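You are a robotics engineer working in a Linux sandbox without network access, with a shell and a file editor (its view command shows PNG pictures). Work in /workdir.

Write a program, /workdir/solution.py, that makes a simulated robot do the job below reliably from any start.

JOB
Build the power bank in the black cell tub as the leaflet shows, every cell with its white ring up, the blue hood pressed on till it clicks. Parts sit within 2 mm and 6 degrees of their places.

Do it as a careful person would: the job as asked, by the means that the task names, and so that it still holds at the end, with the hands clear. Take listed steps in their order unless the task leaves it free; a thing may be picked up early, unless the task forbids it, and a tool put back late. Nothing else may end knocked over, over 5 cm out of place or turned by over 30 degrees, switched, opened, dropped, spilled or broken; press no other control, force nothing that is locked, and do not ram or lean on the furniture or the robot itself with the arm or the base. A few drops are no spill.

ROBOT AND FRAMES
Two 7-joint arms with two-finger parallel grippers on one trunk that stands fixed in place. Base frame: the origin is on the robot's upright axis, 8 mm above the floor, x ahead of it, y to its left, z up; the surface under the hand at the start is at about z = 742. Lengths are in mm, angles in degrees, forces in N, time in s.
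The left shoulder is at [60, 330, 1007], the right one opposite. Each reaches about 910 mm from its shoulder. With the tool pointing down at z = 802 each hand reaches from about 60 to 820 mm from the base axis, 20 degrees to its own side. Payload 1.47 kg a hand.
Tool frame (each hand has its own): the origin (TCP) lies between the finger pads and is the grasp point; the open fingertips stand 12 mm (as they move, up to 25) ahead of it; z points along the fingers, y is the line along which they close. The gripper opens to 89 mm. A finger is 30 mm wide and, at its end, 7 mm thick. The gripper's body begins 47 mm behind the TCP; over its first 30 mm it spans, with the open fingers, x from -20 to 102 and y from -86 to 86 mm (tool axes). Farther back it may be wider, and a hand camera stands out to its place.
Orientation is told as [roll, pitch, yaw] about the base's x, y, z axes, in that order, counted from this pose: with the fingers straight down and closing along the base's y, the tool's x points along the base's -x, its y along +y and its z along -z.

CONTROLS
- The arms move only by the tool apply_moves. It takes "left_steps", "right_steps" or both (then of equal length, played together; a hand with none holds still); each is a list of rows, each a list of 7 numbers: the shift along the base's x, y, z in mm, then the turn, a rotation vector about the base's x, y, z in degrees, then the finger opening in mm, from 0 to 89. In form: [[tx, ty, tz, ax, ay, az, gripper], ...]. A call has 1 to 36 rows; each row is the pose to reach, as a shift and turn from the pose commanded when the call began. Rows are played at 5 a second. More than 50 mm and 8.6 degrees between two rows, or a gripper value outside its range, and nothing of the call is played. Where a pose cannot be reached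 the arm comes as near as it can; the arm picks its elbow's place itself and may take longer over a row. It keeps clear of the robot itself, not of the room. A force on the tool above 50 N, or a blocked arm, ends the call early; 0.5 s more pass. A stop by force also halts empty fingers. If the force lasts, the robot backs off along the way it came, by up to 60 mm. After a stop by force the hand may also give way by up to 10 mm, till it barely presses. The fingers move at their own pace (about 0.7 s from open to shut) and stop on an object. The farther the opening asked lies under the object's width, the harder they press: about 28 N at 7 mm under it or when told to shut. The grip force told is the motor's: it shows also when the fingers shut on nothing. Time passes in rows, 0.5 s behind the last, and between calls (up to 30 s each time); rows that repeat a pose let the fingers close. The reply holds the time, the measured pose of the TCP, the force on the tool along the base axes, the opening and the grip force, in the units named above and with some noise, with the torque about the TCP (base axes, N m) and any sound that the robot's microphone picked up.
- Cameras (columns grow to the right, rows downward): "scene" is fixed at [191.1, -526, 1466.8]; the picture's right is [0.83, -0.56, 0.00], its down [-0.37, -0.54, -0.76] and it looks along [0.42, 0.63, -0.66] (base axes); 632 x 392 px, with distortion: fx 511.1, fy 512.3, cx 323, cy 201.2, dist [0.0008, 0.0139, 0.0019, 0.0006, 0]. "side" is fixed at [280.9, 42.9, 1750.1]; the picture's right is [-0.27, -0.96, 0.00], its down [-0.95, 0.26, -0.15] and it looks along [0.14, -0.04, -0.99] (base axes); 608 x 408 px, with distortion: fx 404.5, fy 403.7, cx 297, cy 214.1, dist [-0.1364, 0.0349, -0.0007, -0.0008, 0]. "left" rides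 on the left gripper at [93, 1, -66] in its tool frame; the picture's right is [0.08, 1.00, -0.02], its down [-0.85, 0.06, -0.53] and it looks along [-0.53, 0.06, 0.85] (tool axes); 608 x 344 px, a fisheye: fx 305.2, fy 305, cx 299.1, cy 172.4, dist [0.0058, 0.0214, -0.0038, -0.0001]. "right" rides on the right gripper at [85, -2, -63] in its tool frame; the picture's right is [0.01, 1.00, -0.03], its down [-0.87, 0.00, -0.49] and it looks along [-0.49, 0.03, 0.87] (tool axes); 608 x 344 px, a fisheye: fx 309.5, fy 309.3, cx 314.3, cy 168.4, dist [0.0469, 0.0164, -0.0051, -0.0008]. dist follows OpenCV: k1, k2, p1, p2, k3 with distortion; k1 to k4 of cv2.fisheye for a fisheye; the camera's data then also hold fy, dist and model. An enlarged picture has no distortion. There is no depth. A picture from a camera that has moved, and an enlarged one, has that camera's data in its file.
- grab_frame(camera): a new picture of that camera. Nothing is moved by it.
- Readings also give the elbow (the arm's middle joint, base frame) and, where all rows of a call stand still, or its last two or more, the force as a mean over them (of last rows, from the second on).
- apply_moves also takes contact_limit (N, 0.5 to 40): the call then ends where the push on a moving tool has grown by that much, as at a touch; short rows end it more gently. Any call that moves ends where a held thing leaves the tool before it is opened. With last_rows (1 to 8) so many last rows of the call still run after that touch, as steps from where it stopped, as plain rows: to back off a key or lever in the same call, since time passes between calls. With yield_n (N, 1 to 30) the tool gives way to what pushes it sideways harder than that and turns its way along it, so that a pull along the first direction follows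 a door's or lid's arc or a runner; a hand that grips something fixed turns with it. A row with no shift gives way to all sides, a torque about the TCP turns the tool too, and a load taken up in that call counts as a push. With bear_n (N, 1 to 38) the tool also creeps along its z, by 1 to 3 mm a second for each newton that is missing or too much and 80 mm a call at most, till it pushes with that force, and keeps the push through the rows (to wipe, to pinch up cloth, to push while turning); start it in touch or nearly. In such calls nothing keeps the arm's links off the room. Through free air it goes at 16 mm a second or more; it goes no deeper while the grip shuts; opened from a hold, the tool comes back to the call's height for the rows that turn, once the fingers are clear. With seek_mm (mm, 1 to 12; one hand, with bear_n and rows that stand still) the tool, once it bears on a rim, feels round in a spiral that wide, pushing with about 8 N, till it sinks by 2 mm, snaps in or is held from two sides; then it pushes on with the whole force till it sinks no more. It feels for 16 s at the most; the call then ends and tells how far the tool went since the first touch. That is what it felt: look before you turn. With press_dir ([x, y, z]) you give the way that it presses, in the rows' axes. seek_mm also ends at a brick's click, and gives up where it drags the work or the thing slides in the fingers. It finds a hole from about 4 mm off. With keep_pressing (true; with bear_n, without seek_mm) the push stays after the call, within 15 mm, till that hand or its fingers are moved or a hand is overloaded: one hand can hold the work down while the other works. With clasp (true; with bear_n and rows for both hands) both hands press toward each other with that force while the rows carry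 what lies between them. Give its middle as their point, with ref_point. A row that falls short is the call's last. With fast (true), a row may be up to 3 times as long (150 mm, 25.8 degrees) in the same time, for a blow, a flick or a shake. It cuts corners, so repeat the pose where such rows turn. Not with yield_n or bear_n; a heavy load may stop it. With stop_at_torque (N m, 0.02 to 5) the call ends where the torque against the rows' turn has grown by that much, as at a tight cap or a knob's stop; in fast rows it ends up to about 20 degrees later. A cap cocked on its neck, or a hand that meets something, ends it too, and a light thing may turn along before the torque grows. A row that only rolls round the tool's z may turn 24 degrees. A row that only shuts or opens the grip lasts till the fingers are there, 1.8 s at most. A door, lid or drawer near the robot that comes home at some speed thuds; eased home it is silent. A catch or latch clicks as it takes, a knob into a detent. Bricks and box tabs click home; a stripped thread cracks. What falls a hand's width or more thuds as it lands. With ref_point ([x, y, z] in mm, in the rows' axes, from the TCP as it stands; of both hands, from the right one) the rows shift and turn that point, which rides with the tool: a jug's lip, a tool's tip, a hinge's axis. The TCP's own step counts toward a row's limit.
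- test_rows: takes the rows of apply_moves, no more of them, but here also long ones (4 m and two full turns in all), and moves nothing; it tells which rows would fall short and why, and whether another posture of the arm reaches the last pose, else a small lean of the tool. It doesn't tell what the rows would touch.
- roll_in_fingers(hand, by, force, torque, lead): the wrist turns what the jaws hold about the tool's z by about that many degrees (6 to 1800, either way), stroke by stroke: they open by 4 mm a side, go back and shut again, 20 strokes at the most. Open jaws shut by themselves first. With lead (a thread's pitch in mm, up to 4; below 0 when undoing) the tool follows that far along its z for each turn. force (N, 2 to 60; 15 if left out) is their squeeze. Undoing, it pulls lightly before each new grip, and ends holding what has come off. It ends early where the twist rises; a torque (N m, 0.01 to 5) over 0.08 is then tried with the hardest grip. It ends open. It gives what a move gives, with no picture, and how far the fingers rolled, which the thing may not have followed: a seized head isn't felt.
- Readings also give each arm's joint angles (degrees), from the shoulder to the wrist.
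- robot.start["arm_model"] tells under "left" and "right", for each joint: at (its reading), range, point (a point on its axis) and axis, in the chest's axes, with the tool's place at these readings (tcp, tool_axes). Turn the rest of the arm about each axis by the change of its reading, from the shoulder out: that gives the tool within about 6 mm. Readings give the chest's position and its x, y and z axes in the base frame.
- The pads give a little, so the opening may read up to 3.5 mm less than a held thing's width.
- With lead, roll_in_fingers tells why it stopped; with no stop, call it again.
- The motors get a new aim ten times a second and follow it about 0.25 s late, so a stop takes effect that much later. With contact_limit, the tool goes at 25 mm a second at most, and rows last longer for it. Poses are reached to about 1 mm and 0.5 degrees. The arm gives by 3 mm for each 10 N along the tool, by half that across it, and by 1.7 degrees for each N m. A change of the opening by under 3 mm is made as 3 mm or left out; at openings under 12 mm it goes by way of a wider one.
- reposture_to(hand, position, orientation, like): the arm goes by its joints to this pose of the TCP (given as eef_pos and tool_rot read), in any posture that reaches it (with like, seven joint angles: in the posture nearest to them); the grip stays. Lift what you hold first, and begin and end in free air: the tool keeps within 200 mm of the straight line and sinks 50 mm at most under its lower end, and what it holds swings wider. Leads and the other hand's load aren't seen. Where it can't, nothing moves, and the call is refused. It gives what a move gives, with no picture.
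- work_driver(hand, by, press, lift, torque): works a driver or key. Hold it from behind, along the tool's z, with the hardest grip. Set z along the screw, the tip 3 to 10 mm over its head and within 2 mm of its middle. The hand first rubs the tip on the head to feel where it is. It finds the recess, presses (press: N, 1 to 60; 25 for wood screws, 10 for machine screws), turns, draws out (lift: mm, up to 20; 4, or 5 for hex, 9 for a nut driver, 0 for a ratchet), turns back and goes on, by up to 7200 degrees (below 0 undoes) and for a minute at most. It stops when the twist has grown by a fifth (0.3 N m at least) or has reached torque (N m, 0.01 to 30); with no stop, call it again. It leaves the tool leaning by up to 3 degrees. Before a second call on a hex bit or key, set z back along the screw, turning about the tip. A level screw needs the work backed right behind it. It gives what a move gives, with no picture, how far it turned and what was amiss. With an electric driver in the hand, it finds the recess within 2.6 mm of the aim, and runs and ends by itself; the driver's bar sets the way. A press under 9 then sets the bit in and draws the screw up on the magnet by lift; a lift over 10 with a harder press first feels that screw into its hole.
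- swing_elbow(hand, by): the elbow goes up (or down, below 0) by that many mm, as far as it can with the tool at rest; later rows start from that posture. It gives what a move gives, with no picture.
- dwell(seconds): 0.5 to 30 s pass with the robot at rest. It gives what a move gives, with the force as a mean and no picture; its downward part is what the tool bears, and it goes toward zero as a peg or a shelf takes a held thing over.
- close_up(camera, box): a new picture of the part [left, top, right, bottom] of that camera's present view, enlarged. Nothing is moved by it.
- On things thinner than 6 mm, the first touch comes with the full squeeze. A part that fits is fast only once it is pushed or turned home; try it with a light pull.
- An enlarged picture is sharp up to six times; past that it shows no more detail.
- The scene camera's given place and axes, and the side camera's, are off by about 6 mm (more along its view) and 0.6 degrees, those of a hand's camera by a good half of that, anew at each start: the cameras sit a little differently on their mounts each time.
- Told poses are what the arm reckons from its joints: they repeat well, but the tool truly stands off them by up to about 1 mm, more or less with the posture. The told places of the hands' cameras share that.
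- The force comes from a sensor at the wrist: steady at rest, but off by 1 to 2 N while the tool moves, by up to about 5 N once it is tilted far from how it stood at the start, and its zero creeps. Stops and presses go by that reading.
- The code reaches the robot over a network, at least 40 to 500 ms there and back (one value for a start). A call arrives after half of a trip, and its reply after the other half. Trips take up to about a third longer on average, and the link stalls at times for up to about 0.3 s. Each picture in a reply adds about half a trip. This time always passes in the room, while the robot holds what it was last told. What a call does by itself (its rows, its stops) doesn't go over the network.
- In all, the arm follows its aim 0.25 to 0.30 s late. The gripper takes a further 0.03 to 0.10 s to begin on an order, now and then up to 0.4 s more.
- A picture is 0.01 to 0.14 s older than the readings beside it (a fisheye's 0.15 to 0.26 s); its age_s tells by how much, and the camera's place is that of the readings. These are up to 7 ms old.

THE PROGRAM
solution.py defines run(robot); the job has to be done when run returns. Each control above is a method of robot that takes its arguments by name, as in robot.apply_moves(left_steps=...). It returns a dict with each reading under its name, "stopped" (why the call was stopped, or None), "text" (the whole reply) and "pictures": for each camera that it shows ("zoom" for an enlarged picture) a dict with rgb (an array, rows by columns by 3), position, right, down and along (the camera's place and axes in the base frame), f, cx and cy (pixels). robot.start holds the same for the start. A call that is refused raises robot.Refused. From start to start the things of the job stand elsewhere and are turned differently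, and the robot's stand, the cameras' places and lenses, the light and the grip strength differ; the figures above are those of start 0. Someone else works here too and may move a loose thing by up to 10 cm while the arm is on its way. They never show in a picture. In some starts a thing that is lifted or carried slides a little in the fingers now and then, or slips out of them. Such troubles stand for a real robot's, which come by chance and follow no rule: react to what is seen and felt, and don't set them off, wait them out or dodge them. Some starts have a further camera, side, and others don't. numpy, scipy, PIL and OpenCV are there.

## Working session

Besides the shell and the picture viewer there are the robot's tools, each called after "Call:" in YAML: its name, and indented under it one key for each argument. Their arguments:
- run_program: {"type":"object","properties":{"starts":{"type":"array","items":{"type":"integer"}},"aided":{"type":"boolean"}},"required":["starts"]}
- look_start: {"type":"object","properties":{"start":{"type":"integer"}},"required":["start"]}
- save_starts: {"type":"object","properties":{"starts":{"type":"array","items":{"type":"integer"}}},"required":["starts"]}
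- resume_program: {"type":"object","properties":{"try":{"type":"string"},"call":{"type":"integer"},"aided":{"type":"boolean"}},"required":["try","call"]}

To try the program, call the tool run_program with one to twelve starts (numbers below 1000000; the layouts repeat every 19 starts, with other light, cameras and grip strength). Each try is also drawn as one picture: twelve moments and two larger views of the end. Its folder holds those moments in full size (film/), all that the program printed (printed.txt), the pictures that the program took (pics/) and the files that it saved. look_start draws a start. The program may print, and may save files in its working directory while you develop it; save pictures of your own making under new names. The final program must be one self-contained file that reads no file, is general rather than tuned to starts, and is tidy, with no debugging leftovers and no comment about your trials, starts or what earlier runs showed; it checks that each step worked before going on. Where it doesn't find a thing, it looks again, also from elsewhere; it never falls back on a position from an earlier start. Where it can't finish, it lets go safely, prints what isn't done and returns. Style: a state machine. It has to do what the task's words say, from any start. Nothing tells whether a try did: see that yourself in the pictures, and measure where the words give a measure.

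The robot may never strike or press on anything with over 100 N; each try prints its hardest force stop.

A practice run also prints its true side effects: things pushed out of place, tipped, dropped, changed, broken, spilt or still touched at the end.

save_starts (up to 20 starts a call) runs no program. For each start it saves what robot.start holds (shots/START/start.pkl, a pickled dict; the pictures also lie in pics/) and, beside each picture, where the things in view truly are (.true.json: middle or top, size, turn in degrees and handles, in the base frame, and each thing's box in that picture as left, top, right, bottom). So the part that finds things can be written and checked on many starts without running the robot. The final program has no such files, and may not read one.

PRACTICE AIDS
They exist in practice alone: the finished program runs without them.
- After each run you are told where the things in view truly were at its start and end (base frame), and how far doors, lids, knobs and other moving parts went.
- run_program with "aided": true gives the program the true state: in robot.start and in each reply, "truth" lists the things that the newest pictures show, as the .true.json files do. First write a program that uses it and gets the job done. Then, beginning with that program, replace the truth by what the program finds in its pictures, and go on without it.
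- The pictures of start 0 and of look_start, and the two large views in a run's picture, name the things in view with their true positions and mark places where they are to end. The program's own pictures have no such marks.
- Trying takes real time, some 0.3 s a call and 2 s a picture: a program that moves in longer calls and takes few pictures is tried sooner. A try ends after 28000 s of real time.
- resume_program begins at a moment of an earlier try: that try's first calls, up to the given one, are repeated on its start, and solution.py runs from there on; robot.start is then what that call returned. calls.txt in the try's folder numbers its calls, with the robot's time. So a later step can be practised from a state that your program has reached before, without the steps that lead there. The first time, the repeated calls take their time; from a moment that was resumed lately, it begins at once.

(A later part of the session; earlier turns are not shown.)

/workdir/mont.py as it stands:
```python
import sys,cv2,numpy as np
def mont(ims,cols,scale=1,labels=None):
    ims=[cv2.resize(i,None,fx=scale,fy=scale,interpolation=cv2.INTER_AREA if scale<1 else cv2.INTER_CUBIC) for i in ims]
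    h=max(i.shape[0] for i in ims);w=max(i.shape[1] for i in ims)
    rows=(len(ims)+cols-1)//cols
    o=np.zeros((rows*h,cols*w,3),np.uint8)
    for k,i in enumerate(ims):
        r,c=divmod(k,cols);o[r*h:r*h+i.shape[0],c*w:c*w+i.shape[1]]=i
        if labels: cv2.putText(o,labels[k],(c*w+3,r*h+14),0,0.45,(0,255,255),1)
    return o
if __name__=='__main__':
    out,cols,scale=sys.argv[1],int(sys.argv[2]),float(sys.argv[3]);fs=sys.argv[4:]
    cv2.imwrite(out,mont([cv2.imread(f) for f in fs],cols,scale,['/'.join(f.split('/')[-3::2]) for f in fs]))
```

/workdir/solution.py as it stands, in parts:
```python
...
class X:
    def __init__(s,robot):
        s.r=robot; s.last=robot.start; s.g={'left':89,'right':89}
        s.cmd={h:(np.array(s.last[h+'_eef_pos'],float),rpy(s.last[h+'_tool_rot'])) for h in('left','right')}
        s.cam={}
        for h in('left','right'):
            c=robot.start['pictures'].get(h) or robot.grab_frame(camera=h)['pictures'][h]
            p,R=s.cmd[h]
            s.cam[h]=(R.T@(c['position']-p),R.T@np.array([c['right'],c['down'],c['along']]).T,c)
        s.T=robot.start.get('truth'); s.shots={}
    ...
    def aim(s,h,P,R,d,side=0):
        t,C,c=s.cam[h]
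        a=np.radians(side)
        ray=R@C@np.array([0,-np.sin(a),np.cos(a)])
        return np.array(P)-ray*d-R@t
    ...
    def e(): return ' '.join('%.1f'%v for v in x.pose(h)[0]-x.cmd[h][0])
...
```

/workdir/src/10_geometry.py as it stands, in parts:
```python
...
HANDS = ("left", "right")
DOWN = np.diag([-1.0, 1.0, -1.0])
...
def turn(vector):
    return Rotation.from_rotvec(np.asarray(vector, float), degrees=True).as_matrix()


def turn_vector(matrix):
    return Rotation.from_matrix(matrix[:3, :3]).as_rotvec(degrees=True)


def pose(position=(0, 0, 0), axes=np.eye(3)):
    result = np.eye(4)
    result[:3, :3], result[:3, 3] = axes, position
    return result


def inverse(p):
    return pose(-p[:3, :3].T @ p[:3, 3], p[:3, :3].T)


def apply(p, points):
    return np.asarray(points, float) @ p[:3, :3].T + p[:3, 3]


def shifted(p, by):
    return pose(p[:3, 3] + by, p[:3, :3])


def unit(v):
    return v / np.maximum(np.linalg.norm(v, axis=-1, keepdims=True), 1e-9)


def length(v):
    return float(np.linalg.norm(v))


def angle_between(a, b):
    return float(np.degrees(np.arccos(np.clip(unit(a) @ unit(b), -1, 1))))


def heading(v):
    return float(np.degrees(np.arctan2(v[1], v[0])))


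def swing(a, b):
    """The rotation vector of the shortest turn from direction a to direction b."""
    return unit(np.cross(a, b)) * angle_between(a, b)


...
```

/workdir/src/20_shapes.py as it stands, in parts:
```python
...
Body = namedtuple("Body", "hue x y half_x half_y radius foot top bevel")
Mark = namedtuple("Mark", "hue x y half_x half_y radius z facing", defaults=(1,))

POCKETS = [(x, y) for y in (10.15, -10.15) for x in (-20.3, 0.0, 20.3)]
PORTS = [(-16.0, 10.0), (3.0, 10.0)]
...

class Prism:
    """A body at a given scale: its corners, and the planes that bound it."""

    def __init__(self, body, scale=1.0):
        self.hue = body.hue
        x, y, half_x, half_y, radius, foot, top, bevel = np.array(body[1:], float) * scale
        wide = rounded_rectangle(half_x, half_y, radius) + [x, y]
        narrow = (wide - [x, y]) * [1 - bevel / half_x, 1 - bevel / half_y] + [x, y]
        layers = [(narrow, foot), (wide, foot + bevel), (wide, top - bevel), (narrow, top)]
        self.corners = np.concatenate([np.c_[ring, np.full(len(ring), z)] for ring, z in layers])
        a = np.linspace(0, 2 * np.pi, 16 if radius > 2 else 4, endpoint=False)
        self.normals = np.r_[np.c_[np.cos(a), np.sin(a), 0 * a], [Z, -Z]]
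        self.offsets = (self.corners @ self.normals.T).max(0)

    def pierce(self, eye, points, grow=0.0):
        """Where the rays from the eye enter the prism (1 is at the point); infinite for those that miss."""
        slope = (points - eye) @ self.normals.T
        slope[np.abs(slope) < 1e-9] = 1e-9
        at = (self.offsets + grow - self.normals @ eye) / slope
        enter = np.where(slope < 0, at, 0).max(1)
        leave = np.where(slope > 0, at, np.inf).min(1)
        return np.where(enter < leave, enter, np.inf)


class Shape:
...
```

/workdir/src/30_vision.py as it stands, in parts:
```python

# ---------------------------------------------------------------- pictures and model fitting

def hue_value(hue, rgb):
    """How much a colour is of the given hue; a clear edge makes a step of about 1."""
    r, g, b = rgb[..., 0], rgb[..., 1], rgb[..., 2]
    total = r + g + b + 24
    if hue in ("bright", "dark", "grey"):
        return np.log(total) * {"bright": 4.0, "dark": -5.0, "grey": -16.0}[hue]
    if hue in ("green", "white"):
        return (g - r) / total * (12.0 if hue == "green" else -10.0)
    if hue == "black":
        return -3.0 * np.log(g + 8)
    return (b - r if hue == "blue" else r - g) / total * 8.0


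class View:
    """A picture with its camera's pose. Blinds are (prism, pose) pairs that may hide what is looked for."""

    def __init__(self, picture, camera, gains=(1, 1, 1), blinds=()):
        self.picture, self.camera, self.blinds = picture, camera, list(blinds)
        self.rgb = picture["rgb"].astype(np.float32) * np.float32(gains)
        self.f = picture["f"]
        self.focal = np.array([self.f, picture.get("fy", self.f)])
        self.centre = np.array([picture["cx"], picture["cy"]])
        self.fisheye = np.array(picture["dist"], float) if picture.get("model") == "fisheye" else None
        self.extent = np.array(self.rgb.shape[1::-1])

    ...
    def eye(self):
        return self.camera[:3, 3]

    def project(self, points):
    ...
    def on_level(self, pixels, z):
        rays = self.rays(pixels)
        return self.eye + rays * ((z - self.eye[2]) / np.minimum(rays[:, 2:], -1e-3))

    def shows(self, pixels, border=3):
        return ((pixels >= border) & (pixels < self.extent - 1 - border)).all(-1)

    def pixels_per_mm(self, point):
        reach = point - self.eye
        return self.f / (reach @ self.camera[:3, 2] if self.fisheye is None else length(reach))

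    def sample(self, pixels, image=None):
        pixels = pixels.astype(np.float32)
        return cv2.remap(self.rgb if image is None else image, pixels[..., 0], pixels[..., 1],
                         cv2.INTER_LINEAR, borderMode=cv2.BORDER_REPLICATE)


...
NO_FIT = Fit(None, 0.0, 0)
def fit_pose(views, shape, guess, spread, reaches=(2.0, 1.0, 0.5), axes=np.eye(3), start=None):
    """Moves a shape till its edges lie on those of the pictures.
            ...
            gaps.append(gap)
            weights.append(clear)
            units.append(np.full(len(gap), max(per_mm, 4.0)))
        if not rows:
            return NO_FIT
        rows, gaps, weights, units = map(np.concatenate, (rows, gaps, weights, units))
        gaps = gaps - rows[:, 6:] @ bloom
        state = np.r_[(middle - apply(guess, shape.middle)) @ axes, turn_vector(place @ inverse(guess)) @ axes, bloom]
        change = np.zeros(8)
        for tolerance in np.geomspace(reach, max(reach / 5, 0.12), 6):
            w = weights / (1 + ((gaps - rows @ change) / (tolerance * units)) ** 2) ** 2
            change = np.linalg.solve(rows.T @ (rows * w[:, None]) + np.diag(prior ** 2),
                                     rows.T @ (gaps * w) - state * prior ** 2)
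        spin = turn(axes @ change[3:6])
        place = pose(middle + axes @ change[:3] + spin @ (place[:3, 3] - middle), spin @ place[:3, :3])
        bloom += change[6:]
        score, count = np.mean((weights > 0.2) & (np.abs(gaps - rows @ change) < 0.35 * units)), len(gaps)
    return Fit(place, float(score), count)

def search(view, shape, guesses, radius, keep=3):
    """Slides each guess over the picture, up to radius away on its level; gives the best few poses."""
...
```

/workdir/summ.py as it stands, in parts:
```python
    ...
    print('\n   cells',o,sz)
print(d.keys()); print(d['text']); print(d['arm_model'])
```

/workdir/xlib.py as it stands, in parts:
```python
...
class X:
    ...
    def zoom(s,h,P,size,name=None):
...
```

View /tmp/m.png

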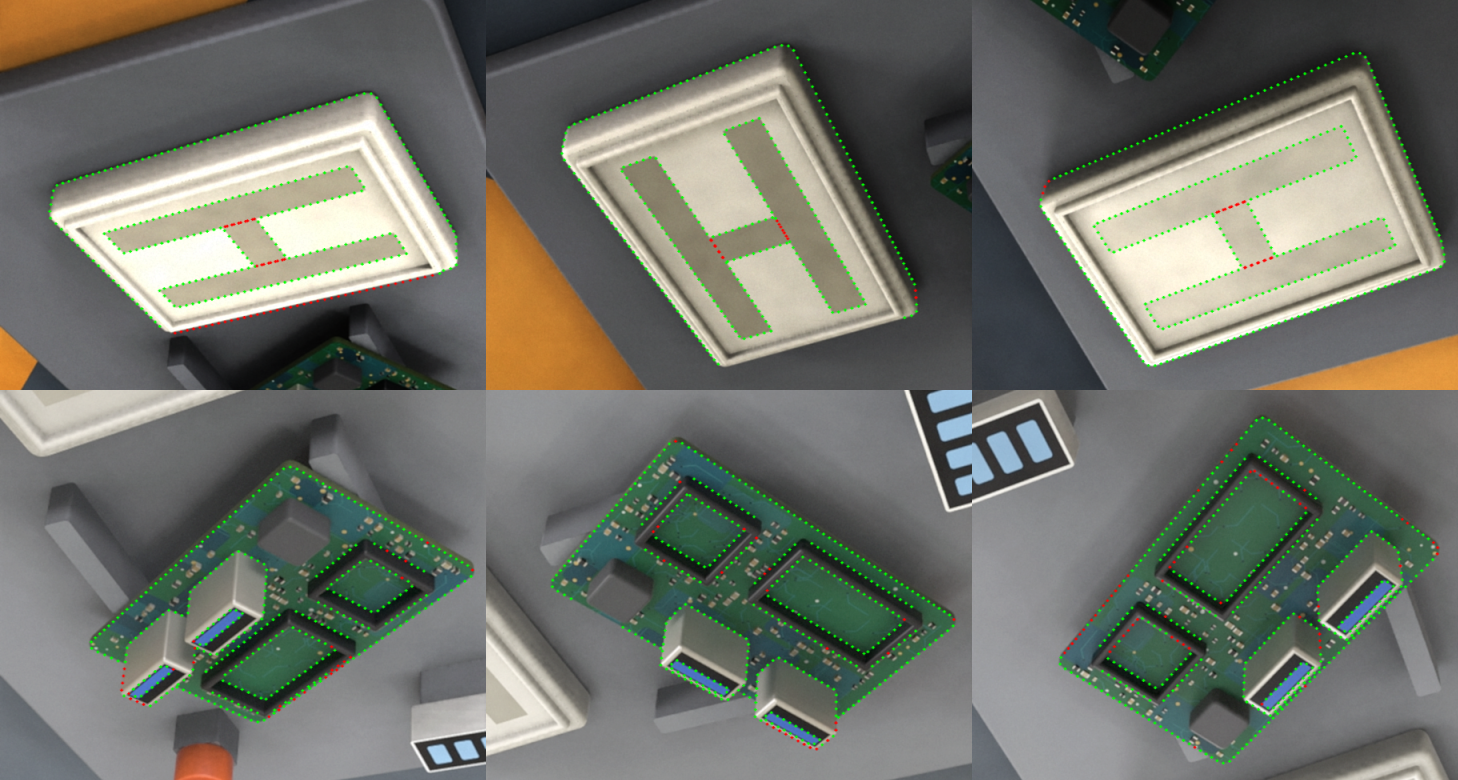

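```bash
cd /workdir && python3 - <<'E'
s=open('src/20_shapes.py').read()
a=s.index('POCKETS = '); b=s.index('class Prism')
s=s[:a]+'''CELL_LENGTH, RACK_PITCH, RACK_FLOOR = 65.0, 48.4, 6.0
POCKETS = [(x, y) for y in (10.2, -10.2) for x in (-20.4, 0.0, 20.4)]
PORTS = [(-17.0, 10.0), (2.0, 10.0)]
GAUGE_SEAT, BUTTON_SEAT = (-10.0, -8.5), (16.0, -7.0)


def fence(hue, x, y, half_x, half_y, foot, top, wall=1.3):
    return [Body(hue, x + s * (half_x - wall / 2), y, wall / 2, half_y, 0.2, foot, top, 0.25) for s in (-1, 1)] \\
        + [Body(hue, x, y + s * (half_y - wall / 2), half_x, wall / 2, 0.2, foot, top, 0.25) for s in (-1, 1)]


DRAWINGS = {
    "tub": [Body("dark", 0, 0, 34.5, 24.3, 3.0, 0, 8.8, 0.4), Body("dark", 0, 0, 32.6, 22.4, 1.1, 1.0, 30.0, 0.4)]
    + [Mark("dark", x, y, 9.45, 9.45, 4.1, 29.8) for x, y in POCKETS]
    + [Mark("bright", x, y, 4.55, 4.55, 4.55, 3.2) for x, y in POCKETS],
    "cell": [Body("green", 0, 0, 9.2, 9.2, 9.2, 0, 64.7, 0.6), Mark("white", 0, 0, 7.0, 7.0, 7.0, 64.9)],
    "cell top": [Body("green", 0, 0, 9.2, 9.2, 9.2, -3, -0.3, 0.6), Mark("white", 0, 0, 7.0, 7.0, 7.0, -0.1)],
    "frame": [Body("bright", 0, 0, 32.45, 22.25, 1.8, 0, 7.0, 0.4), Mark("grey", 0, 0, 3.5, 6.7, 0.1, 7.3)]
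    + [Mark("grey", 0, y, 25.0, 3.5, 0.1, 7.3) for y in (-10.2, 10.2)] + fence("bright", 0, 0, 29.6, 19.6, 7.0, 9.2),
    "board": [Body(None, 0, 0, 28.0, 18.0, 1.3, 0, 1.6, 0.1), Mark("green", 0, 0, 27.9, 17.9, 1.3, 1.6),
              Body(None, 20.0, 10.5, 4.3, 4.3, 1.0, 1.6, 5.6, 0.3)]
    + [Body("bright", x, y, 6.6, 2.9, 0.5, 1.6, 11.6, 0.2) for x, y in PORTS]
    + [Mark("blue", x, y + 1.06, 5.35, 1.03, 0.1, 11.6) for x, y in PORTS]
    + fence("black", *GAUGE_SEAT, 12.55, 7.05, 1.6, 4.3) + fence("black", *BUTTON_SEAT, 7.05, 7.05, 1.6, 4.3),
    "gauge": [Body("bright", 0, 0, 11.0, 5.5, 0.5, 0, 7.5, 0.2), Mark("dark", 0, 0, 10.43, 4.94, 0.1, 7.5)]
    + [Mark("bright", 4.78 * x, 0, 1.52, 3.0, 0.5, 7.5) for x in (-1.5, -0.5, 0.5, 1.5)],
    "button": [Body("orange", 0, 0, 5.5, 5.5, 5.5, 0, 7.9, 0.6), Body("orange", 0, 0, 3.7, 3.7, 3.7, 7.0, 12.6, 0.7)],
    "hood": [Body("blue", 0, 0, 34.5, 24.3, 2.9, 0, 74.6, 0.45), Mark("dark", 0, 0, 33.0, 22.9, 1.5, 0, -1)]
    + [Mark("hole", x, y, 7.85, 4.1, 0.5, 74.1) for x, y in PORTS]
    + [Mark("hole", *GAUGE_SEAT, 9.6, 3.9, 0.5, 74.1), Mark("hole", *BUTTON_SEAT, 4.95, 4.95, 4.95, 74.1)],
}


def moved_drawing(drawing, x, y, z):
    heights = {Body: ("foot", "top"), Mark: ("z",)}
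    return [item._replace(x=item.x + x, y=item.y + y, **{name: getattr(item, name) + z for name in heights[type(item)]})
            for item in drawing]


'''+s[b:]
s+='''
    def boxes(self, place):
        return [box(prism.corners.min(0), prism.corners.max(0), place) for prism in self.prisms]

    def resting(self, x, y, level, axes):
        """The pose with these axes, the middle over x, y and the lowest point on the level."""
        middle = axes @ self.middle
        return pose([x - middle[0], y - middle[1], level - (self.corners @ axes[2]).min()], axes)
'''
open('src/20_shapes.py','w').write(s)
s=open('src/30_vision.py').read()
s=s.replace('''    return (b - r if hue == "blue" else r - g) / total * 8.0''','''    if hue == "hole":
        return -3.0 * np.log(np.maximum(b - r, 0) + 12)
    return (b - r if hue == "blue" else r - g) / total * 8.0''')
s=s.replace('camera, gains=(1, 1, 1), blinds=()','camera, blinds=()').replace(' * np.float32(gains)','')
s=s.replace('''            w = weights / (1 +''','''            w = trust * weights / (1 +''').replace('''        change = np.zeros(8)
''','''        change, trust = np.zeros(8), 40 * len(views) / len(gaps) / (0.25 + (0.04 * units) ** 2)
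''')
s+='''

class Plan:
    """A picture redrawn as a map of one level of the work area."""
    LOW, HIGH, GRAIN = np.array([160.0, -480.0]), np.array([960.0, 420.0]), 1.5

    def __init__(self, view, level, hidden=()):
        x, y = np.meshgrid(*(np.arange(a, b, self.GRAIN) for a, b in zip(self.LOW, self.HIGH)), indexing="ij")
        self.points = np.dstack([x, y, np.full(x.shape, level)])
        pixels = view.project(self.points)
        mask = np.ones(view.rgb.shape[:2], np.uint8)
        for corners in [*hidden, *(apply(where, prism.corners) for prism, where in view.blinds)]:
            cv2.fillConvexPoly(mask, cv2.convexHull(np.rint(view.project(corners)).astype(np.int32)), 0)
        self.rgb = view.sample(pixels)
        self.open = view.shows(pixels) & (view.sample(pixels, cv2.erode(mask, np.ones((5, 5)))) > 0)

    def patches(self, hue, size, count):
        """The places where a patch of that hue and size stands out most, with its strength."""
        value = hue_value(hue, cv2.GaussianBlur(self.rgb, (0, 0), 1.0))
        if hue == "bright":
            value = hue_value(hue, self.rgb.min(2, keepdims=True).repeat(3, 2))
        if hue == "green":
            value = np.minimum(value, 2.0 + 3 * hue_value("green", self.rgb[..., ::-1]))
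        cells = size / self.GRAIN
        window = np.ones((int(cells * 1.2) + 5,) * 2, np.uint8)
        peaks = cv2.GaussianBlur(cv2.morphologyEx(value, cv2.MORPH_TOPHAT, window) * self.open, (0, 0), cells / 4)
        rows, columns = np.nonzero((peaks >= ndimage.maximum_filter(peaks, int(cells))) & (peaks > 0.1))
        best = np.argsort(-peaks[rows, columns])[:count]
        return [(self.points[rows[i], columns[i]], peaks[rows[i], columns[i]]) for i in best]

    def leaflet_foot(self):
        """The two ends of the nearest long, straight edge that has white paper behind it, or None."""
        low, high = self.rgb.min(2), self.rgb.max(2)
        paper = (low > 0.55 * np.percentile(low[self.open], 98)) & (low > 0.68 * high) & self.open
        paper = cv2.morphologyEx(paper.astype(np.uint8), cv2.MORPH_CLOSE, np.ones((5, 5)))
        labels, _ = ndimage.label(paper)
        paper = (np.bincount(labels.ravel())[labels] * self.GRAIN ** 2 > 7000) & (labels > 0)
        first = paper.argmax(0)
        edge = self.points[first, np.arange(len(first)), :2][first * self.GRAIN > 300]
        best = edge[:0]
        for a in np.radians(np.arange(-35, 36)):
            depth = edge @ [np.cos(a), np.sin(a)]
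            on_line = np.abs(depth[:, None] - depth) < 4
            if len(edge) and on_line.sum(1).max() > len(best):
                best = edge[on_line[on_line.sum(1).argmax()]]
        return (best[0], best[-1]) if len(best) * self.GRAIN > 150 else None


def white_rings(view, level):
    """The places, on that level, of the white spots that have green all round them."""
    green = hue_value("green", cv2.GaussianBlur(view.rgb, (0, 0), 0.8)) > 1.1
    labels, count = ndimage.label(ndimage.binary_fill_holes(green) & ~green)
    found = []
    for label in range(1, count + 1):
        rows, columns = np.nonzero(labels == label)
        point = view.on_level([columns.mean(), rows.mean()], level)[0]
        radius = np.sqrt(len(rows) / np.pi) / view.pixels_per_mm(point)
        if 4.5 < radius < 9.5 and view.rgb[rows, columns].mean() > 1.3 * np.median(view.rgb[green]):
            found.append(point)
    return np.array(found).reshape(-1, 3)
'''
open('src/30_vision.py','w').write(s)
E
cat >> src/10_geometry.py <<'E'


def box(low, high, place=np.eye(4)):
    """A box as five rows: its three axes, its middle and its half sizes."""
    low, high = np.minimum(low, high), np.maximum(low, high)
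    return np.vstack([place[:3, :3].T, apply(place, (low + high) / 2), (high - low) / 2])


def box_gaps(first, second):
    """For each box of the first list: a lower bound on its distance to the boxes of the second."""
    a, b = np.broadcast_arrays(np.array(first)[:, None], np.array(second)[None])
    crossed = np.cross(a[:, :, :3, None], b[:, :, None, :3]).reshape(*a.shape[:2], 9, 3)
    axes = np.concatenate([a[:, :, :3], b[:, :, :3], unit(crossed + 1e-7)], axis=2)
    gaps = np.abs(axes @ (a[:, :, 3] - b[:, :, 3])[..., None])
    for c in (a, b):
        gaps -= np.abs(axes @ c[:, :, :3].swapaxes(2, 3)) @ c[:, :, 4, :, None]
    return gaps[..., 0].max(2).min(1)
E
cat > src/40_arm.py <<'E'


# ---------------------------------------------------------------- the arms

OPEN = 89.0


class Blocked(Exception):
    """A move can't be made, or was cut short."""


class Slipped(Exception):
    """The held part has left the fingers."""


class Stuck(Exception):
    """The job can't be carried on."""


def tip_reach(opening):
    """How far the fingertips stand ahead of the TCP; they swing on links."""
    return np.sqrt(55.0 ** 2 - ((opening - 17.9) / 2) ** 2) - 29.9


def finger_spans(opening):
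    """Both fingers' thin ends and thick roots, each as two opposite corners in the tool frame."""
    tip, half = tip_reach(opening), opening / 2
    return [([-15, side * half, tip - back], [15, side * (half + thick), tip - front])
            for thick, front, back in ((7, 0, 18), (15, 18, 45)) for side in (-1, 1)]


def lean_and_yaw(p):
    lean = swing(-Z, p[:3, 2])
    return lean, heading(-(turn(-lean) @ p[:3, 0]))


def between(start, end, stride, rounds=0):
    """Poses from start to end: the tool's lean and yaw change evenly, the yaw by the short way plus rounds."""
    (lean0, yaw0), (lean1, yaw1) = lean_and_yaw(start), lean_and_yaw(end)
    spin = (yaw1 - yaw0 + 180) % 360 - 180 + 360 * rounds
    way = end[:3, 3] - start[:3, 3]
    count = int(max(1, np.ceil(length(way) / stride), np.ceil((abs(spin) + length(lean1 - lean0)) / 7.5)))
    return [pose(start[:3, 3] + way * k, turn(lean0 + (lean1 - lean0) * k) @ turn(Z * (yaw0 + spin * k)) @ DOWN)
            for k in np.arange(1, count + 1) / count]


class Arm:
    def __init__(self, robot, name):
        self.robot, self.name, self.side = robot, name, 1 if name == "left" else -1
        self.reading = robot.start
        self.shoulder = np.array(robot.start["chest position"]) + robot.start["arm_model"][name]["point"][0]
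        self.aim, self.opening, self.holding = self.tool, OPEN, False
        self.lens = robot.start["pictures"].get(name) or robot.grab_frame(camera=name)["pictures"][name]
        self.told_mount = inverse(self.tool) @ self.told_camera(self.lens)
        self.mount = self.told_mount
        self.heard = ""

    @property
    def tool(self):
        axes = Rotation.from_euler("xyz", self.reading[self.name + "_tool_rot"], degrees=True).as_matrix()
        return pose(self.reading[self.name + "_eef_pos"], axes @ DOWN)

    @property
    def width(self):
        return self.reading[self.name + "_grip_width"]

    @property
    def force(self):
        return np.array(self.reading[self.name + "_contact_force"])

    def posture(self, p):
        """With the elbow up: the wrist's distance from the shoulder, its bend, and the tool's roll from its stop."""
        z = p[:3, 2]
        forearm = unit((p[:3, 3] - self.shoulder) * [1, 1, 0])
        for _ in range(4):
            back = -unit(forearm - (forearm @ z) * z)
            wrist = p[:3, 3] - 247 * z + 76 * back - self.shoulder
            stretch = length(wrist)
            corner = np.arccos(np.clip((stretch ** 2 + 351 ** 2 - 298 ** 2) / (2 * 351 * stretch), -1, 1))
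            slope = np.arcsin(wrist[2] / stretch) - corner - np.radians(12.75)
            forearm = unit(wrist * [1, 1, 0]) * np.cos(slope) + Z * np.sin(slope)
        roll = np.degrees(np.arctan2(np.cross(back, p[:3, 0]) @ z, back @ p[:3, 0])) % 360
        return stretch, angle_between(forearm, z), roll

    def strain(self, p):
        """0 for an easy pose, rising toward the arm's limits, infinite beyond them."""
        stretch, bend, roll = self.posture(p)
        margins = np.array([(640 - stretch) / 70, (stretch - 170) / 90, (bend - 18) / 20, (145 - bend) / 25,
                            (min(roll, 360 - roll) - 14) / 30])
        return np.inf if margins.min() < 0 else float((np.maximum(1 - margins, 0) ** 2).sum())

    def facing(self, position, roll):
        """The upright tool pose at that place, rolled that far from the stop at which the camera faces the shoulder."""
        yaw = heading(np.asarray(position) - self.shoulder) + self.side * roll
        return pose(position, turn(Z * yaw) @ DOWN)

    def boxes(self, p, opening):
        """The hand as boxes: the fingers' ends first, then their roots, links, body, wrist and camera."""
        camera, links = self.told_mount[:3, 3], opening / 2 + 42
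        spans = finger_spans(opening) + [
            ([-18, 12 - links, -47], [18, links - 12, tip_reach(opening) - 45]), ([-22, -links, -95], [22, links, -47]),
            ([-40, -55, -160], [40, 55, -77]), ([-50, -50, -300], [50, 50, -150]),
            (camera - [22, 22, 30], camera + [22, 22, 20]), ([30, -10, -150], [camera[0] + 5, 10, -80])]
        return [box(low, high, p) for low, high in spans]

    def rows(self, path):
        return [[*map(float, p[:3, 3] - self.aim[:3, 3]), *map(float, turn_vector(p @ inverse(self.aim))),
                 float(self.opening)] for p in path]

    def play(self, path, **options):
        """Runs through the poses; tells whether the arm was stopped on the way."""
        for first in range(0, len(path), 36):
            piece = path[first:first + 36]
            try:
                self.note(self.robot.apply_moves(**{self.name + "_steps": self.rows(piece)}, **options))
            except self.robot.Refused as refusal:
                raise Blocked(str(refusal)) from refusal
            stopped, tool, goal = self.reading["stopped"], self.tool, piece[-1]
            miss, twist = tool[:3, 3] - goal[:3, 3], turn_vector(tool @ inverse(goal))
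            short = length(miss) > 4 or length(twist) > 2.5
            self.aim = tool if stopped or short else pose(goal[:3, 3] + miss / 2, turn(twist / 2) @ goal[:3, :3])
            if self.holding and self.width < self.holding:
                self.holding = False
                raise Slipped()
            if stopped or short:
                if options:
                    return True
                raise Blocked(stopped or "the arm fell short")
        return False

    def note(self, reply):
        self.reading = reply
        self.heard += " ".join(line for line in reply["text"].lower().splitlines() if "click" in line)

    def pause(self, seconds=0.5):
        self.note(self.robot.dwell(seconds=seconds))

    def line(self, *targets, stride=35.0, settle=0, **options):
        path = [self.aim]
        for target in targets:
            path += between(path[-1], target, stride)
        return self.play(path[1:] + [path[-1]] * settle, **options)

    def grip(self, opening):
        self.opening = float(np.clip(opening, 0, OPEN))
        self.play([self.aim] * 3)

    def reaches(self, path):
        rows = self.rows(path[::-max(3, len(path) // 30)][::-1])
        return "fall short" not in self.robot.test_rows(**{self.name + "_steps": rows})["text"]

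    def travel(self, target, height, settle=3):
        """Goes up to the height, across and down to the target, turning the way that the last joint allows."""
        up, over = (shifted(p, Z * max(0, height - p[2, 3])) for p in (self.aim, target))
        rise, sink = between(self.aim, up, 30), between(over, target, 30)
        roll = 180 - self.side * self.reading[self.name + "_joint angles"][6]

        def roll_miss(path):
            rolls = np.unwrap([roll] + [self.posture(p)[2] for p in path[::-2][::-1]], period=360)
            return abs(rolls[-1] - 180)

        ways = sorted((between(up, over, 40, rounds) for rounds in (0, 1, -1)), key=roll_miss)
        for way in ways[:2]:
            if self.reaches(rise + way + sink):
                self.play(rise + way + sink + [target] * settle)
                return
        self.line(shifted(up, 50 * Z))
        angles = Rotation.from_matrix(target[:3, :3] @ DOWN).as_euler("xyz", degrees=True)
        try:
            self.note(self.robot.reposture_to(hand=self.name, position=(over[:3, 3] + 50 * Z).tolist(),
                                              orientation=angles.tolist()))
        except self.robot.Refused as refusal:
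            raise Blocked(str(refusal)) from refusal
        self.aim = self.tool
        self.line(target, settle=settle)

    @staticmethod
    def told_camera(picture):
        axes = Rotation.from_matrix(np.array([picture["right"], picture["down"], picture["along"]]).T)
        return pose(picture["position"], axes.as_matrix())

    def view(self, picture):
        tool = self.told_camera(picture) @ inverse(self.told_mount)
        fingers = []
        for low, high in finger_spans(self.width):
            (x, y, z), (half_x, half_y, half_z) = box(low, high)[3:]
            fingers.append((Prism(Body(None, x, y, half_x + 1, half_y, 0.1, z - half_z, z + half_z, 0.1)), tool))
        view = View(picture, tool @ self.mount, fingers)
        view.tool = tool
        return view

    def look(self):
        return self.view(self.robot.grab_frame(camera=self.name)["pictures"][self.name])

    def close_up(self, point, size):
        """An enlarged picture of what lies within that size round the point."""
        wide = View(self.lens, self.tool @ self.mount)
        half = float(np.clip(size / 2 * wide.pixels_per_mm(point), 36, wide.extent.min() / 2 - 1))
        middle = np.clip(wide.project(point), half, wide.extent - half)
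        frame = [int(v) for v in (*(middle - half), *(middle + half))]
        return self.view(self.robot.close_up(camera=self.name, box=frame)["pictures"]["zoom"])
E
cat > src/50_bench.py <<'E'


# ---------------------------------------------------------------- what is where

TOLD_TABLE = 742.0
LEAFLET_LEAN, LEAFLET_WIDTH, LEAFLET_LENGTH = 34.0, 450.0, 350.0
SPIN = {"cell": 12, "button": 12, "frame": 2, "gauge": 2, "tub": 2, "board": 1, "hood": 1}
HUES = {"cell": "green", "button": "orange", "frame": "bright", "gauge": "bright", "tub": "dark", "board": "green",
        "hood": "blue"}
UPRIGHT, ON_FRONT, ON_BACK, ON_HEAD = (turn(X * a) for a in (0, 90, -90, 180))
FACES = {"cell": [UPRIGHT, turn(Y * 90)], "button": [UPRIGHT, turn(Y * 90), ON_HEAD], "tub": [UPRIGHT],
         "frame": [UPRIGHT], "board": [UPRIGHT], "gauge": [UPRIGHT, ON_FRONT],
         "hood": [UPRIGHT, ON_FRONT, ON_BACK, turn(Y * 90), turn(Y * -90), ON_HEAD]}
LEVEL = (3, 3, 1.5, 0.15, 0.15, 5)
GOOD_FIT = 0.6


class Thing:
    def __init__(self, kind, shape, place=None):
        self.kind, self.shape, self.pose = kind, shape, place
        self.hues = [HUES[kind]]

    @property
    def middle(self):
        return apply(self.pose, self.shape.middle)

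    @property
    def corners(self):
        return apply(self.pose, self.shape.corners)

    @property
    def blinds(self):
        return [(prism, self.pose) for prism in self.shape.prisms]


class Bench:
    """The arms, and all that they have found out about the table and the things on it."""

    def __init__(self, robot):
        self.arms = [Arm(robot, name) for name in HANDS]
        self.table, self.scale = TOLD_TABLE, 1.0
        self.things, self.stands, self.leaflet, self.outline = [], [], [], []
        self.working = None

    @property
    def high(self):
        return self.table + 200

    def shape(self, kind):
        return Shape(DRAWINGS[kind], self.scale)

    def others(self, *but):
        return [thing for thing in self.things if thing.pose is not None and thing not in but]

    def obstacles(self, *but):
        top = box([-500, -2000, self.table - 100], [2000, 2000, self.table])
        return np.array([top, *self.leaflet, *(b for thing in self.others(*but) for b in thing.shape.boxes(thing.pose))])

    def park(self, arm):
        arm.travel(arm.facing([230, 590 * arm.side, self.table + 250], 60), self.high, settle=0)

    def use(self, arm):
        """Clears the work area for that arm."""
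        if self.working is not arm:
            self.park(next(other for other in self.arms if other is not arm))
            self.working = arm
        return arm

    def vantages(self, arms):
        """Takes the arms to one high viewpoint after another."""
        for x, y in ((400, 80), (500, 140), (320, 10), (390, 220)):
            for arm in sorted(arms, key=lambda arm: arm is not self.working):
                axes = turn(Z * arm.side * y / 10) @ turn(Y * 12) @ DOWN
                try:
                    self.use(arm).travel(pose([x, y * arm.side, self.table + 320], axes), self.high)
                except Blocked:
                    continue
                yield arm

    def find_rack(self):
        """The rough places of the six cells' tops."""
        level = self.table + RACK_FLOOR + CELL_LENGTH * self.scale
        for arm in self.vantages(self.arms):
            for point, _ in Plan(arm.look(), level - 25).patches("green", 130, 3):
                tops = white_rings(arm.close_up(point, 260), level)
                if len(tops) >= 6:
                    tops = tops[np.argsort(np.linalg.norm(tops - np.median(tops, 0), axis=1))[:6]]
                    if np.linalg.norm(tops - tops.mean(0), axis=1).max() < 75:
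                        return tops
        raise Stuck("the six cells weren't found")

    def calibrate(self, arm, tops):
        """Finds how the hand's camera truly sits from the cells' tops seen in many poses; gives these, or None."""
        self.use(arm)
        ring, middle, sightings = self.shape("cell top"), tops.mean(0), []
        for roll, above, aside, lean in ((60, 190, 0, 0), (60, 100, 0, 0), (60, 110, 45, 0), (100, 130, 0, 20),
                                         (100, 130, 0, -20), (150, 100, 0, 0), (240, 100, 0, 0), (240, 110, -45, 0),
                                         (240, 190, 0, 0)):
            target = arm.facing(middle, roll) @ pose(axes=turn(Y * lean)) @ pose([0, aside, -above])
            if np.isinf(arm.strain(target)):
                target = shifted(target, 55 * unit((arm.shoulder - middle) * [1, 1, 0]))
            if np.isinf(arm.strain(target)):
                continue
            arm.travel(target, middle[2] + 90 if sightings else self.high)
            view = arm.close_up(middle, 160)
            for index, top in enumerate(tops):
                for guess in search(view, ring, [pose(top)], 22, 1):
                    fit = fit_pose([view], ring, guess, (9, 9, 9, 0.1, 0.1, 0.1))
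                    if fit.score > 0.7:
                        sightings.append((view, index, view.project(fit.pose[:3, 3])))
        if len(sightings) < 28:
            return None

        def mount(x):
            return arm.told_mount @ pose(x[:3], turn(x[3:6]))

        def misses(x):
            camera, gaps = mount(x), [x[:3] / 40, x[3:6] / 2.5]
            for view, index, pixel in sightings:
                view.camera = view.tool @ camera
                gaps.append((view.project(x[6:].reshape(-1, 3)[index]) - pixel) / view.pixels_per_mm(middle))
            return np.concatenate(gaps)

        solution = least_squares(misses, np.r_[np.zeros(6), tops.ravel()], loss="soft_l1", f_scale=0.3)
        if np.percentile(np.abs(solution.fun), 95) > 0.9:
            return None
        arm.mount = mount(solution.x)
        return solution.x[6:].reshape(-1, 3)

    def feel_height(self, arm, tops):
        """Touches a cell's top, which settles the camera's place along the fingers; gives the tops, or None."""
        top = min(tops, key=lambda point: arm.strain(arm.facing(point, 240)) + length(point - tops.mean(0)) / 100)
        touch = arm.facing(top + Z * tip_reach(0), 240)
        arm.opening = 0.0
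        arm.travel(shifted(touch, 25 * Z), top[2] + 60)
        fit = fit_pose([arm.close_up(top, 40)], self.shape("cell top"), pose(top), (3, 3, 0.3, 0.1, 0.1, 0.1))
        felt = None
        if fit.score > 0.5:
            arm.line(shifted(touch, 5 * Z), stride=5, settle=2, contact_limit=5)
            free = arm.force[2]
            if arm.line(shifted(touch, -6 * Z), stride=0.6, contact_limit=3):
                arm.pause()
                felt = arm.tool[2, 3] - touch[2, 3] if arm.force[2] - free > -1 else None
        arm.line(shifted(touch, 50 * Z))
        arm.opening = OPEN
        if felt is None or abs(felt) > 4:
            return None
        arm.mount = shifted(arm.mount, -felt * Z)
        return tops + felt * Z

    def measure_rack(self, tops):
        """The cells' pitch gives the size of the kit, and their tops the height of the table."""
        flat = tops[:, :2] - tops[:, :2].mean(0)
        along = np.linalg.svd(flat)[2][0]
        self.scale = np.sqrt((flat ** 2).sum() / 5.5) / RACK_PITCH
        self.table = tops[:, 2].mean() - CELL_LENGTH * self.scale - RACK_FLOOR
        rack = pose([*tops[:, :2].mean(0), self.table], turn(Z * heading(along)))
        self.stands = [box([-78 * self.scale, -50 * self.scale, 0], [78 * self.scale, 50 * self.scale, 20], rack)]
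        shape = self.shape("cell")
        self.things = [Thing("cell", shape, pose(top - Z * CELL_LENGTH * self.scale)) for top in tops]

    def find_leaflet(self):
        """Notes the leaflet as an obstacle."""
        for arm in self.vantages(self.arms):
            foot = Plan(arm.look(), self.table).leaflet_foot()
            if foot is not None:
                axes = turn(Z * (heading(foot[1] - foot[0]) - 90)) @ turn(Y * LEAFLET_LEAN)
                half = LEAFLET_WIDTH - min(length(foot[1] - foot[0]), LEAFLET_WIDTH) / 2
                self.leaflet = [box([0, -half, -100], [250, half, LEAFLET_LENGTH], pose([*np.mean(foot, 0), self.table], axes))]
                self.outline += list(foot)
                return

    def resting_poses(self, thing, point, level):
        faces = FACES[thing.kind]
        for face in faces:
            round_on_end = SPIN[thing.kind] > 2 and abs(face[2, 2]) > 0.5
            half_turn = SPIN[thing.kind] == 2 and abs(face[2, 2]) > 0.5 and len(thing.hues) == 1
            yaws = [0] if round_on_end else range(0, 180 if half_turn else 360, 5)
            yield [thing.shape.resting(point[0], point[1], level, turn(Z * yaw) @ face) for yaw in yaws]

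    def recognise(self, thing, view, point, radius):
        """The best fit of the thing, on any of its faces, near that point."""
        fits = [NO_FIT]
        level = self.table + (0 if thing.kind in ("tub", "hood") else 7)
        for guesses in self.resting_poses(thing, point, level):
            height = apply(guesses[0], thing.shape.middle)[2]
            slide = (view.on_level(view.project(point), height)[0] - point) * [1, 1, 0]
            for guess in search(view, thing.shape, [shifted(guess, slide) for guess in guesses], radius):
                fits.append(fit_pose([view], thing.shape, guess, (4, 4, 1 if level == self.table else 6, 0.2, 0.2, 6)))
        return max(fits, key=lambda fit: fit.score * fit.seen / (fit.seen + 20))

    def find(self, things, arms):
        """Looks for the things from above, from one viewpoint after another, till all are found."""
        for thing in things:
            thing.pose = None
        for arm in self.vantages(arms):
            wide = arm.look()
            for thing in (thing for thing in things if thing.pose is None):
                hidden = [other.corners for other in self.others()]
                plan = Plan(wide, self.table + min(thing.shape.height / 2 + 8, 30), hidden)
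                for point, _ in (patch for hue in thing.hues for patch in plan.patches(hue, thing.shape.size * 0.8, 4)):
                    if self.leaflet and box_gaps([box(point, point)], self.leaflet)[0] < 0:
                        continue
                    view = arm.close_up(point, thing.shape.size + 50)
                    view.blinds += [blind for other in self.others() for blind in other.blinds]
                    fit = self.recognise(thing, view, point, 10 + thing.shape.size / 6)
                    if fit.score > GOOD_FIT and fit.seen > 60:
                        thing.pose = fit.pose
                        break
            if all(thing.pose is not None for thing in things):
                return
        raise Stuck("not found: " + ", ".join(thing.kind for thing in things if thing.pose is None))
E
cat > t_survey.py <<'E'

import pickle,time
def run(robot):
    T=robot.start.get('truth',[]); b=Bench(robot); log=[]
    ov=Arm.look
    def look(self):
        v=ov(self); log.append(('wide',v.picture,v.camera,v.tool,b.table)); return v
    Arm.look=look
    orc=Bench.recognise
    def rec(self,thing,view,point,radius):
        t=time.time(); f=orc(self,thing,view,point,radius); print('   rec',thing.kind,point.round(),'%.2f'%f.score,f.seen,'%.1fs'%(time.time()-t)); log.append(('rec',thing.kind,view.picture,view.camera,point,b.table,b.scale)); return f
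    Bench.recognise=rec
    tops=b.find_rack(); out=[]
    for arm in sorted(b.arms,key=lambda a:length(a.shoulder-tops.mean(0))):
        t=b.calibrate(arm,tops)
        if t is None: out.append(arm.name+' CALFAIL'); continue
        t2=b.feel_height(arm,t)
        if t2 is None: out.append(arm.name+' FEELFAIL'); t2=t
        tops=t2; b.measure_rack(tops); d=inverse(arm.told_mount)@arm.mount
        out.append(f'{arm.name} {d[:3,3].round(1)} {turn_vector(d).round(2)} felt {(t2-t)[0,2]:.2f} mid {tops.mean(0).round(1)} s {b.scale:.4f} table {b.table:.1f}')
    b.find_leaflet(); out.append(f'leaflet {np.round(b.outline).tolist()}')
    if b.leaflet:
        p=np.r_[np.mean(b.outline,0),b.table]; a=b.working
        a.travel(pose([p[0]-270,p[1]*.6+a.side*60,b.table+300],turn(Y*-30)@DOWN),b.high); v=a.close_up(p+[85,0,125],420)
        B=b.leaflet[0]; u,w=np.meshgrid(np.arange(230,-230,-.8),np.arange(330,0,-.8)); cv2.imwrite('leaflet.png',v.sample(v.project(p+u[...,None]*B[1]+w[...,None]*B[2]))[...,::-1])
    new=[Thing(k,b.shape(k)) for k in('hood','tub','frame','board','button','gauge')]; b.things+=new
    try: b.find(new,b.arms)
    except Stuck as e: out.append(str(e))
    pickle.dump((log,out,[(t.kind,t.pose,None if t.pose is None else t.middle) for t in new]),open('log.pkl','wb'))
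    print(' '*1500)
E
cat src/[1-5]*.py t_survey.py > solution.py; python3 -c "import solution"
```

```text
(no output)
```

Call:
run_program:
  starts: [4,7]
  aided: true

```text
start 4: the program crashed; ended at 60 s after 58 calls; force stops 0; side effects: none; picture: runs/007_start4/film.png
truly, at the start (base frame, mm): black cell tub middle [467.0, 130.0, 774.0], turned 158.0 degrees; green round cell middle [625.0, 99.0, 798.0], turned 140.0 degrees; green round cell middle [613.0, 51.0, 798.0], turned -107.0 degrees; green round cell middle [672.0, 87.0, 798.0], turned -163.0 degrees; green round cell middle [660.0, 39.0, 798.0], turned 33.0 degrees; green round cell middle [720.0, 75.0, 798.0], turned -162.0 degrees; green round cell middle [708.0, 27.0, 798.0], turned -32.0 degrees; white contact frame middle [403.0, -127.0, 769.0], turned 92.0 degrees; power board middle [459.0, -148.0, 777.0], turned 85.0 degrees; charge gauge middle [507.0, -118.0, 775.0], turned -91.0 degrees; orange push button middle [506.0, -166.0, 777.0], turned 65.0 degrees; blue hood middle [654.0, -63.0, 784.0], turned 110.0 degrees; grey board rest middle [452.0, -140.0, 765.0], turned -91.0 degrees; grey cell rack middle [666.0, 63.0, 769.0], turned -104.0 degrees; leaflet middle [867.0, -115.0, 898.0], turned -101.0 degrees
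truly, at the end (base frame, mm): black cell tub middle [467.0, 130.0, 774.0], turned 158.0 degrees; green round cell middle [625.0, 99.0, 798.0], turned 140.0 degrees; green round cell middle [613.0, 51.0, 798.0], turned -107.0 degrees; green round cell middle [672.0, 87.0, 798.0], turned -163.0 degrees; green round cell middle [660.0, 39.0, 798.0], turned 33.0 degrees; green round cell middle [720.0, 75.0, 798.0], turned -162.0 degrees; green round cell middle [708.0, 27.0, 798.0], turned -32.0 degrees; white contact frame middle [403.0, -127.0, 769.0], turned 92.0 degrees; power board middle [459.0, -148.0, 777.0], turned 85.0 degrees; charge gauge middle [507.0, -118.0, 775.0], turned -91.0 degrees; orange push button middle [506.0, -166.0, 777.0], turned 65.0 degrees; blue hood middle [654.0, -63.0, 784.0], turned 110.0 degrees; grey cell rack middle [666.0, 63.0, 769.0], turned -104.0 degrees
Traceback (most recent call last):
  File "solution.py", line 885, in run
    tops=b.find_rack(); out=[]
  File "solution.py", line 750, in find_rack
    raise Stuck("the six cells weren't found")
<run_path>.Stuck: the six cells weren't found

start 7: the program ran to its end; ended at 172 s after 149 calls; force stops 0; side effects: none; picture: runs/007_start7/film.png
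truly, at the start (base frame, mm): black cell tub middle [369.0, 118.0, 769.0], turned 128.0 degrees; green round cell middle [495.0, 140.0, 791.0], turned 87.0 degrees; green round cell middle [472.0, 101.0, 791.0], turned -77.0 degrees; green round cell middle [534.0, 117.0, 791.0], turned 45.0 degrees; green round cell middle [511.0, 78.0, 791.0], turned -150.0 degrees; green round cell middle [572.0, 94.0, 791.0], turned 173.0 degrees; green round cell middle [549.0, 55.0, 791.0], turned 168.0 degrees; white contact frame middle [407.0, -93.0, 764.0], turned -76.0 degrees; power board middle [471.0, -101.0, 772.0], turned -97.0 degrees; charge gauge middle [528.0, -84.0, 770.0], turned -97.0 degrees; orange push button middle [523.0, -132.0, 773.0], turned -130.0 degrees; blue hood middle [485.0, -226.0, 777.0], turned -64.0 degrees; grey board rest middle [464.0, -100.0, 761.0], turned -97.0 degrees; grey cell rack middle [522.0, 98.0, 764.0], turned -121.0 degrees; leaflet middle [784.0, 1.0, 889.0], turned -94.0 degrees
truly, at the end (base frame, mm): black cell tub middle [369.0, 118.0, 769.0], turned 128.0 degrees; green round cell middle [495.0, 140.0, 791.0], turned 87.0 degrees; green round cell middle [472.0, 101.0, 791.0], turned -77.0 degrees; green round cell middle [534.0, 117.0, 791.0], turned 45.0 degrees; green round cell middle [511.0, 78.0, 791.0], turned -150.0 degrees; green round cell middle [572.0, 94.0, 791.0], turned 173.0 degrees; green round cell middle [549.0, 55.0, 791.0], turned 168.0 degrees; white contact frame middle [407.0, -93.0, 764.0], turned -76.0 degrees; power board middle [471.0, -101.0, 772.0], turned -97.0 degrees; charge gauge middle [528.0, -84.0, 770.0], turned -97.0 degrees; orange push button middle [523.0, -132.0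, 773.0], turned -130.0 degrees; blue hood middle [485.0, -226.0, 777.0], turned -64.0 degrees; grey board rest middle [464.0, -100.0, 761.0], turned -97.0 degrees
s
   rec tub [542. 142. 765.] 0.11 440 0.2s
   rec tub [ 160. -480.  765.] 0.11 548 0.2s
   rec gauge [506. 138. 754.] 0.33 144 0.3s
   rec gauge [553. 110. 754.] 0.34 139 0.3s
   rec gauge [367. 142. 754.] 0.49 146 0.3s
   rec gauge [379. 129. 754.] 0.55 149 0.3s
   rec tub [520. 154. 765.] 0.16 489 0.2s
   rec gauge [530. 122. 754.] 0.34 135 0.3s
   rec gauge [577.  93. 754.] 0.35 141 0.3s
   rec gauge [720. 147. 754.] 0.37 115 0.3s
   rec gauge [696. -54. 754.] 0.66 138 0.3s
   rec tub [ 888. -270.  765.] 0.25 476 0.2s
   rec tub [554.  90. 765.] 0.19 508 0.2s
   rec tub [379. 122. 765.] 0.31 474 0.2s
   rec tub [ 160. -386.  765.] 0.08 583 0.2s
   rec tub [160. 144. 765.] 0.10 503 0.2s
   rec tub [550. 124. 765.] 0.14 432 0.2s
   rec tub [379. 122. 765.] 0.39 466 0.2s
   rec tub [ 160. -338.  765.] 0.12 519 0.2s
   rec tub [553. 126. 765.] 0.12 434 0.2s
   rec tub [160. 194. 765.] 0.11 387 0.2s
   rec tub [ 160. -375.  765.] 0.08 502 0.2s
   rec tub [376. 128. 765.] 0.68 519 0.2s
```

```bash
cd /workdir; head -12 runs/007_start7/printed.txt | cut -c1-100; ls runs/007_start4/pics/*zoom.png | head -3; python3 -c "
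import pickle
l,o,t=pickle.load(open('runs/007_start7/log.pkl','rb'));print('\n'.join(o))
import cv2
from mont import mont
import glob
ims=[cv2.imread(f) for f in sorted(glob.glob('runs/007_start4/pics/*zoom.png'))[:3]]
ims+=[e[2]['rgb'][...,::-1] for e in l if e[0]=='rec' and e[1]=='tub' and abs(e[4][0]-375)<20][:2]+[[e for e in l if e[0]=='wide'][2][1]['rgb'][...,::-1]]
cv2.imwrite('/tmp/m.png',mont(ims,3,.7))"
```

```text
[ WARN:0@76.932] global loadsave.cpp:1063 imwrite_ Unsupported depth image for selected encoder is f
   rec hood [ 492. -237.  772.] 0.84 207 0.4s
   rec tub [541. 114. 765.] 0.18 445 0.1s
   rec tub [160. 378. 765.] 0.18 518 0.1s
   rec tub [364. 132. 765.] 0.36 554 0.1s
   rec frame [ 494. -148.  755.] 0.22 369 0.1s
   rec frame [410. -99. 755.] 0.95 383 0.1s
   rec board [ 544. -171.  756.] 0.09 475 0.2s
   rec board [602.  98. 756.] 0.15 427 0.2s
   rec board [ 472. -106.  756.] 0.87 493 0.2s
   rec button [ 532. -141.  756.] 1.00 76 0.1s
   rec gauge [548.  80. 754.] 0.33 140 0.3s
runs/007_start4/pics/007_zoom.png
runs/007_start4/pics/008_zoom.png
runs/007_start4/pics/009_zoom.png
right CALFAIL
left CALFAIL
leaflet [[706.0, -68.0], [718.0, 204.0]]
```

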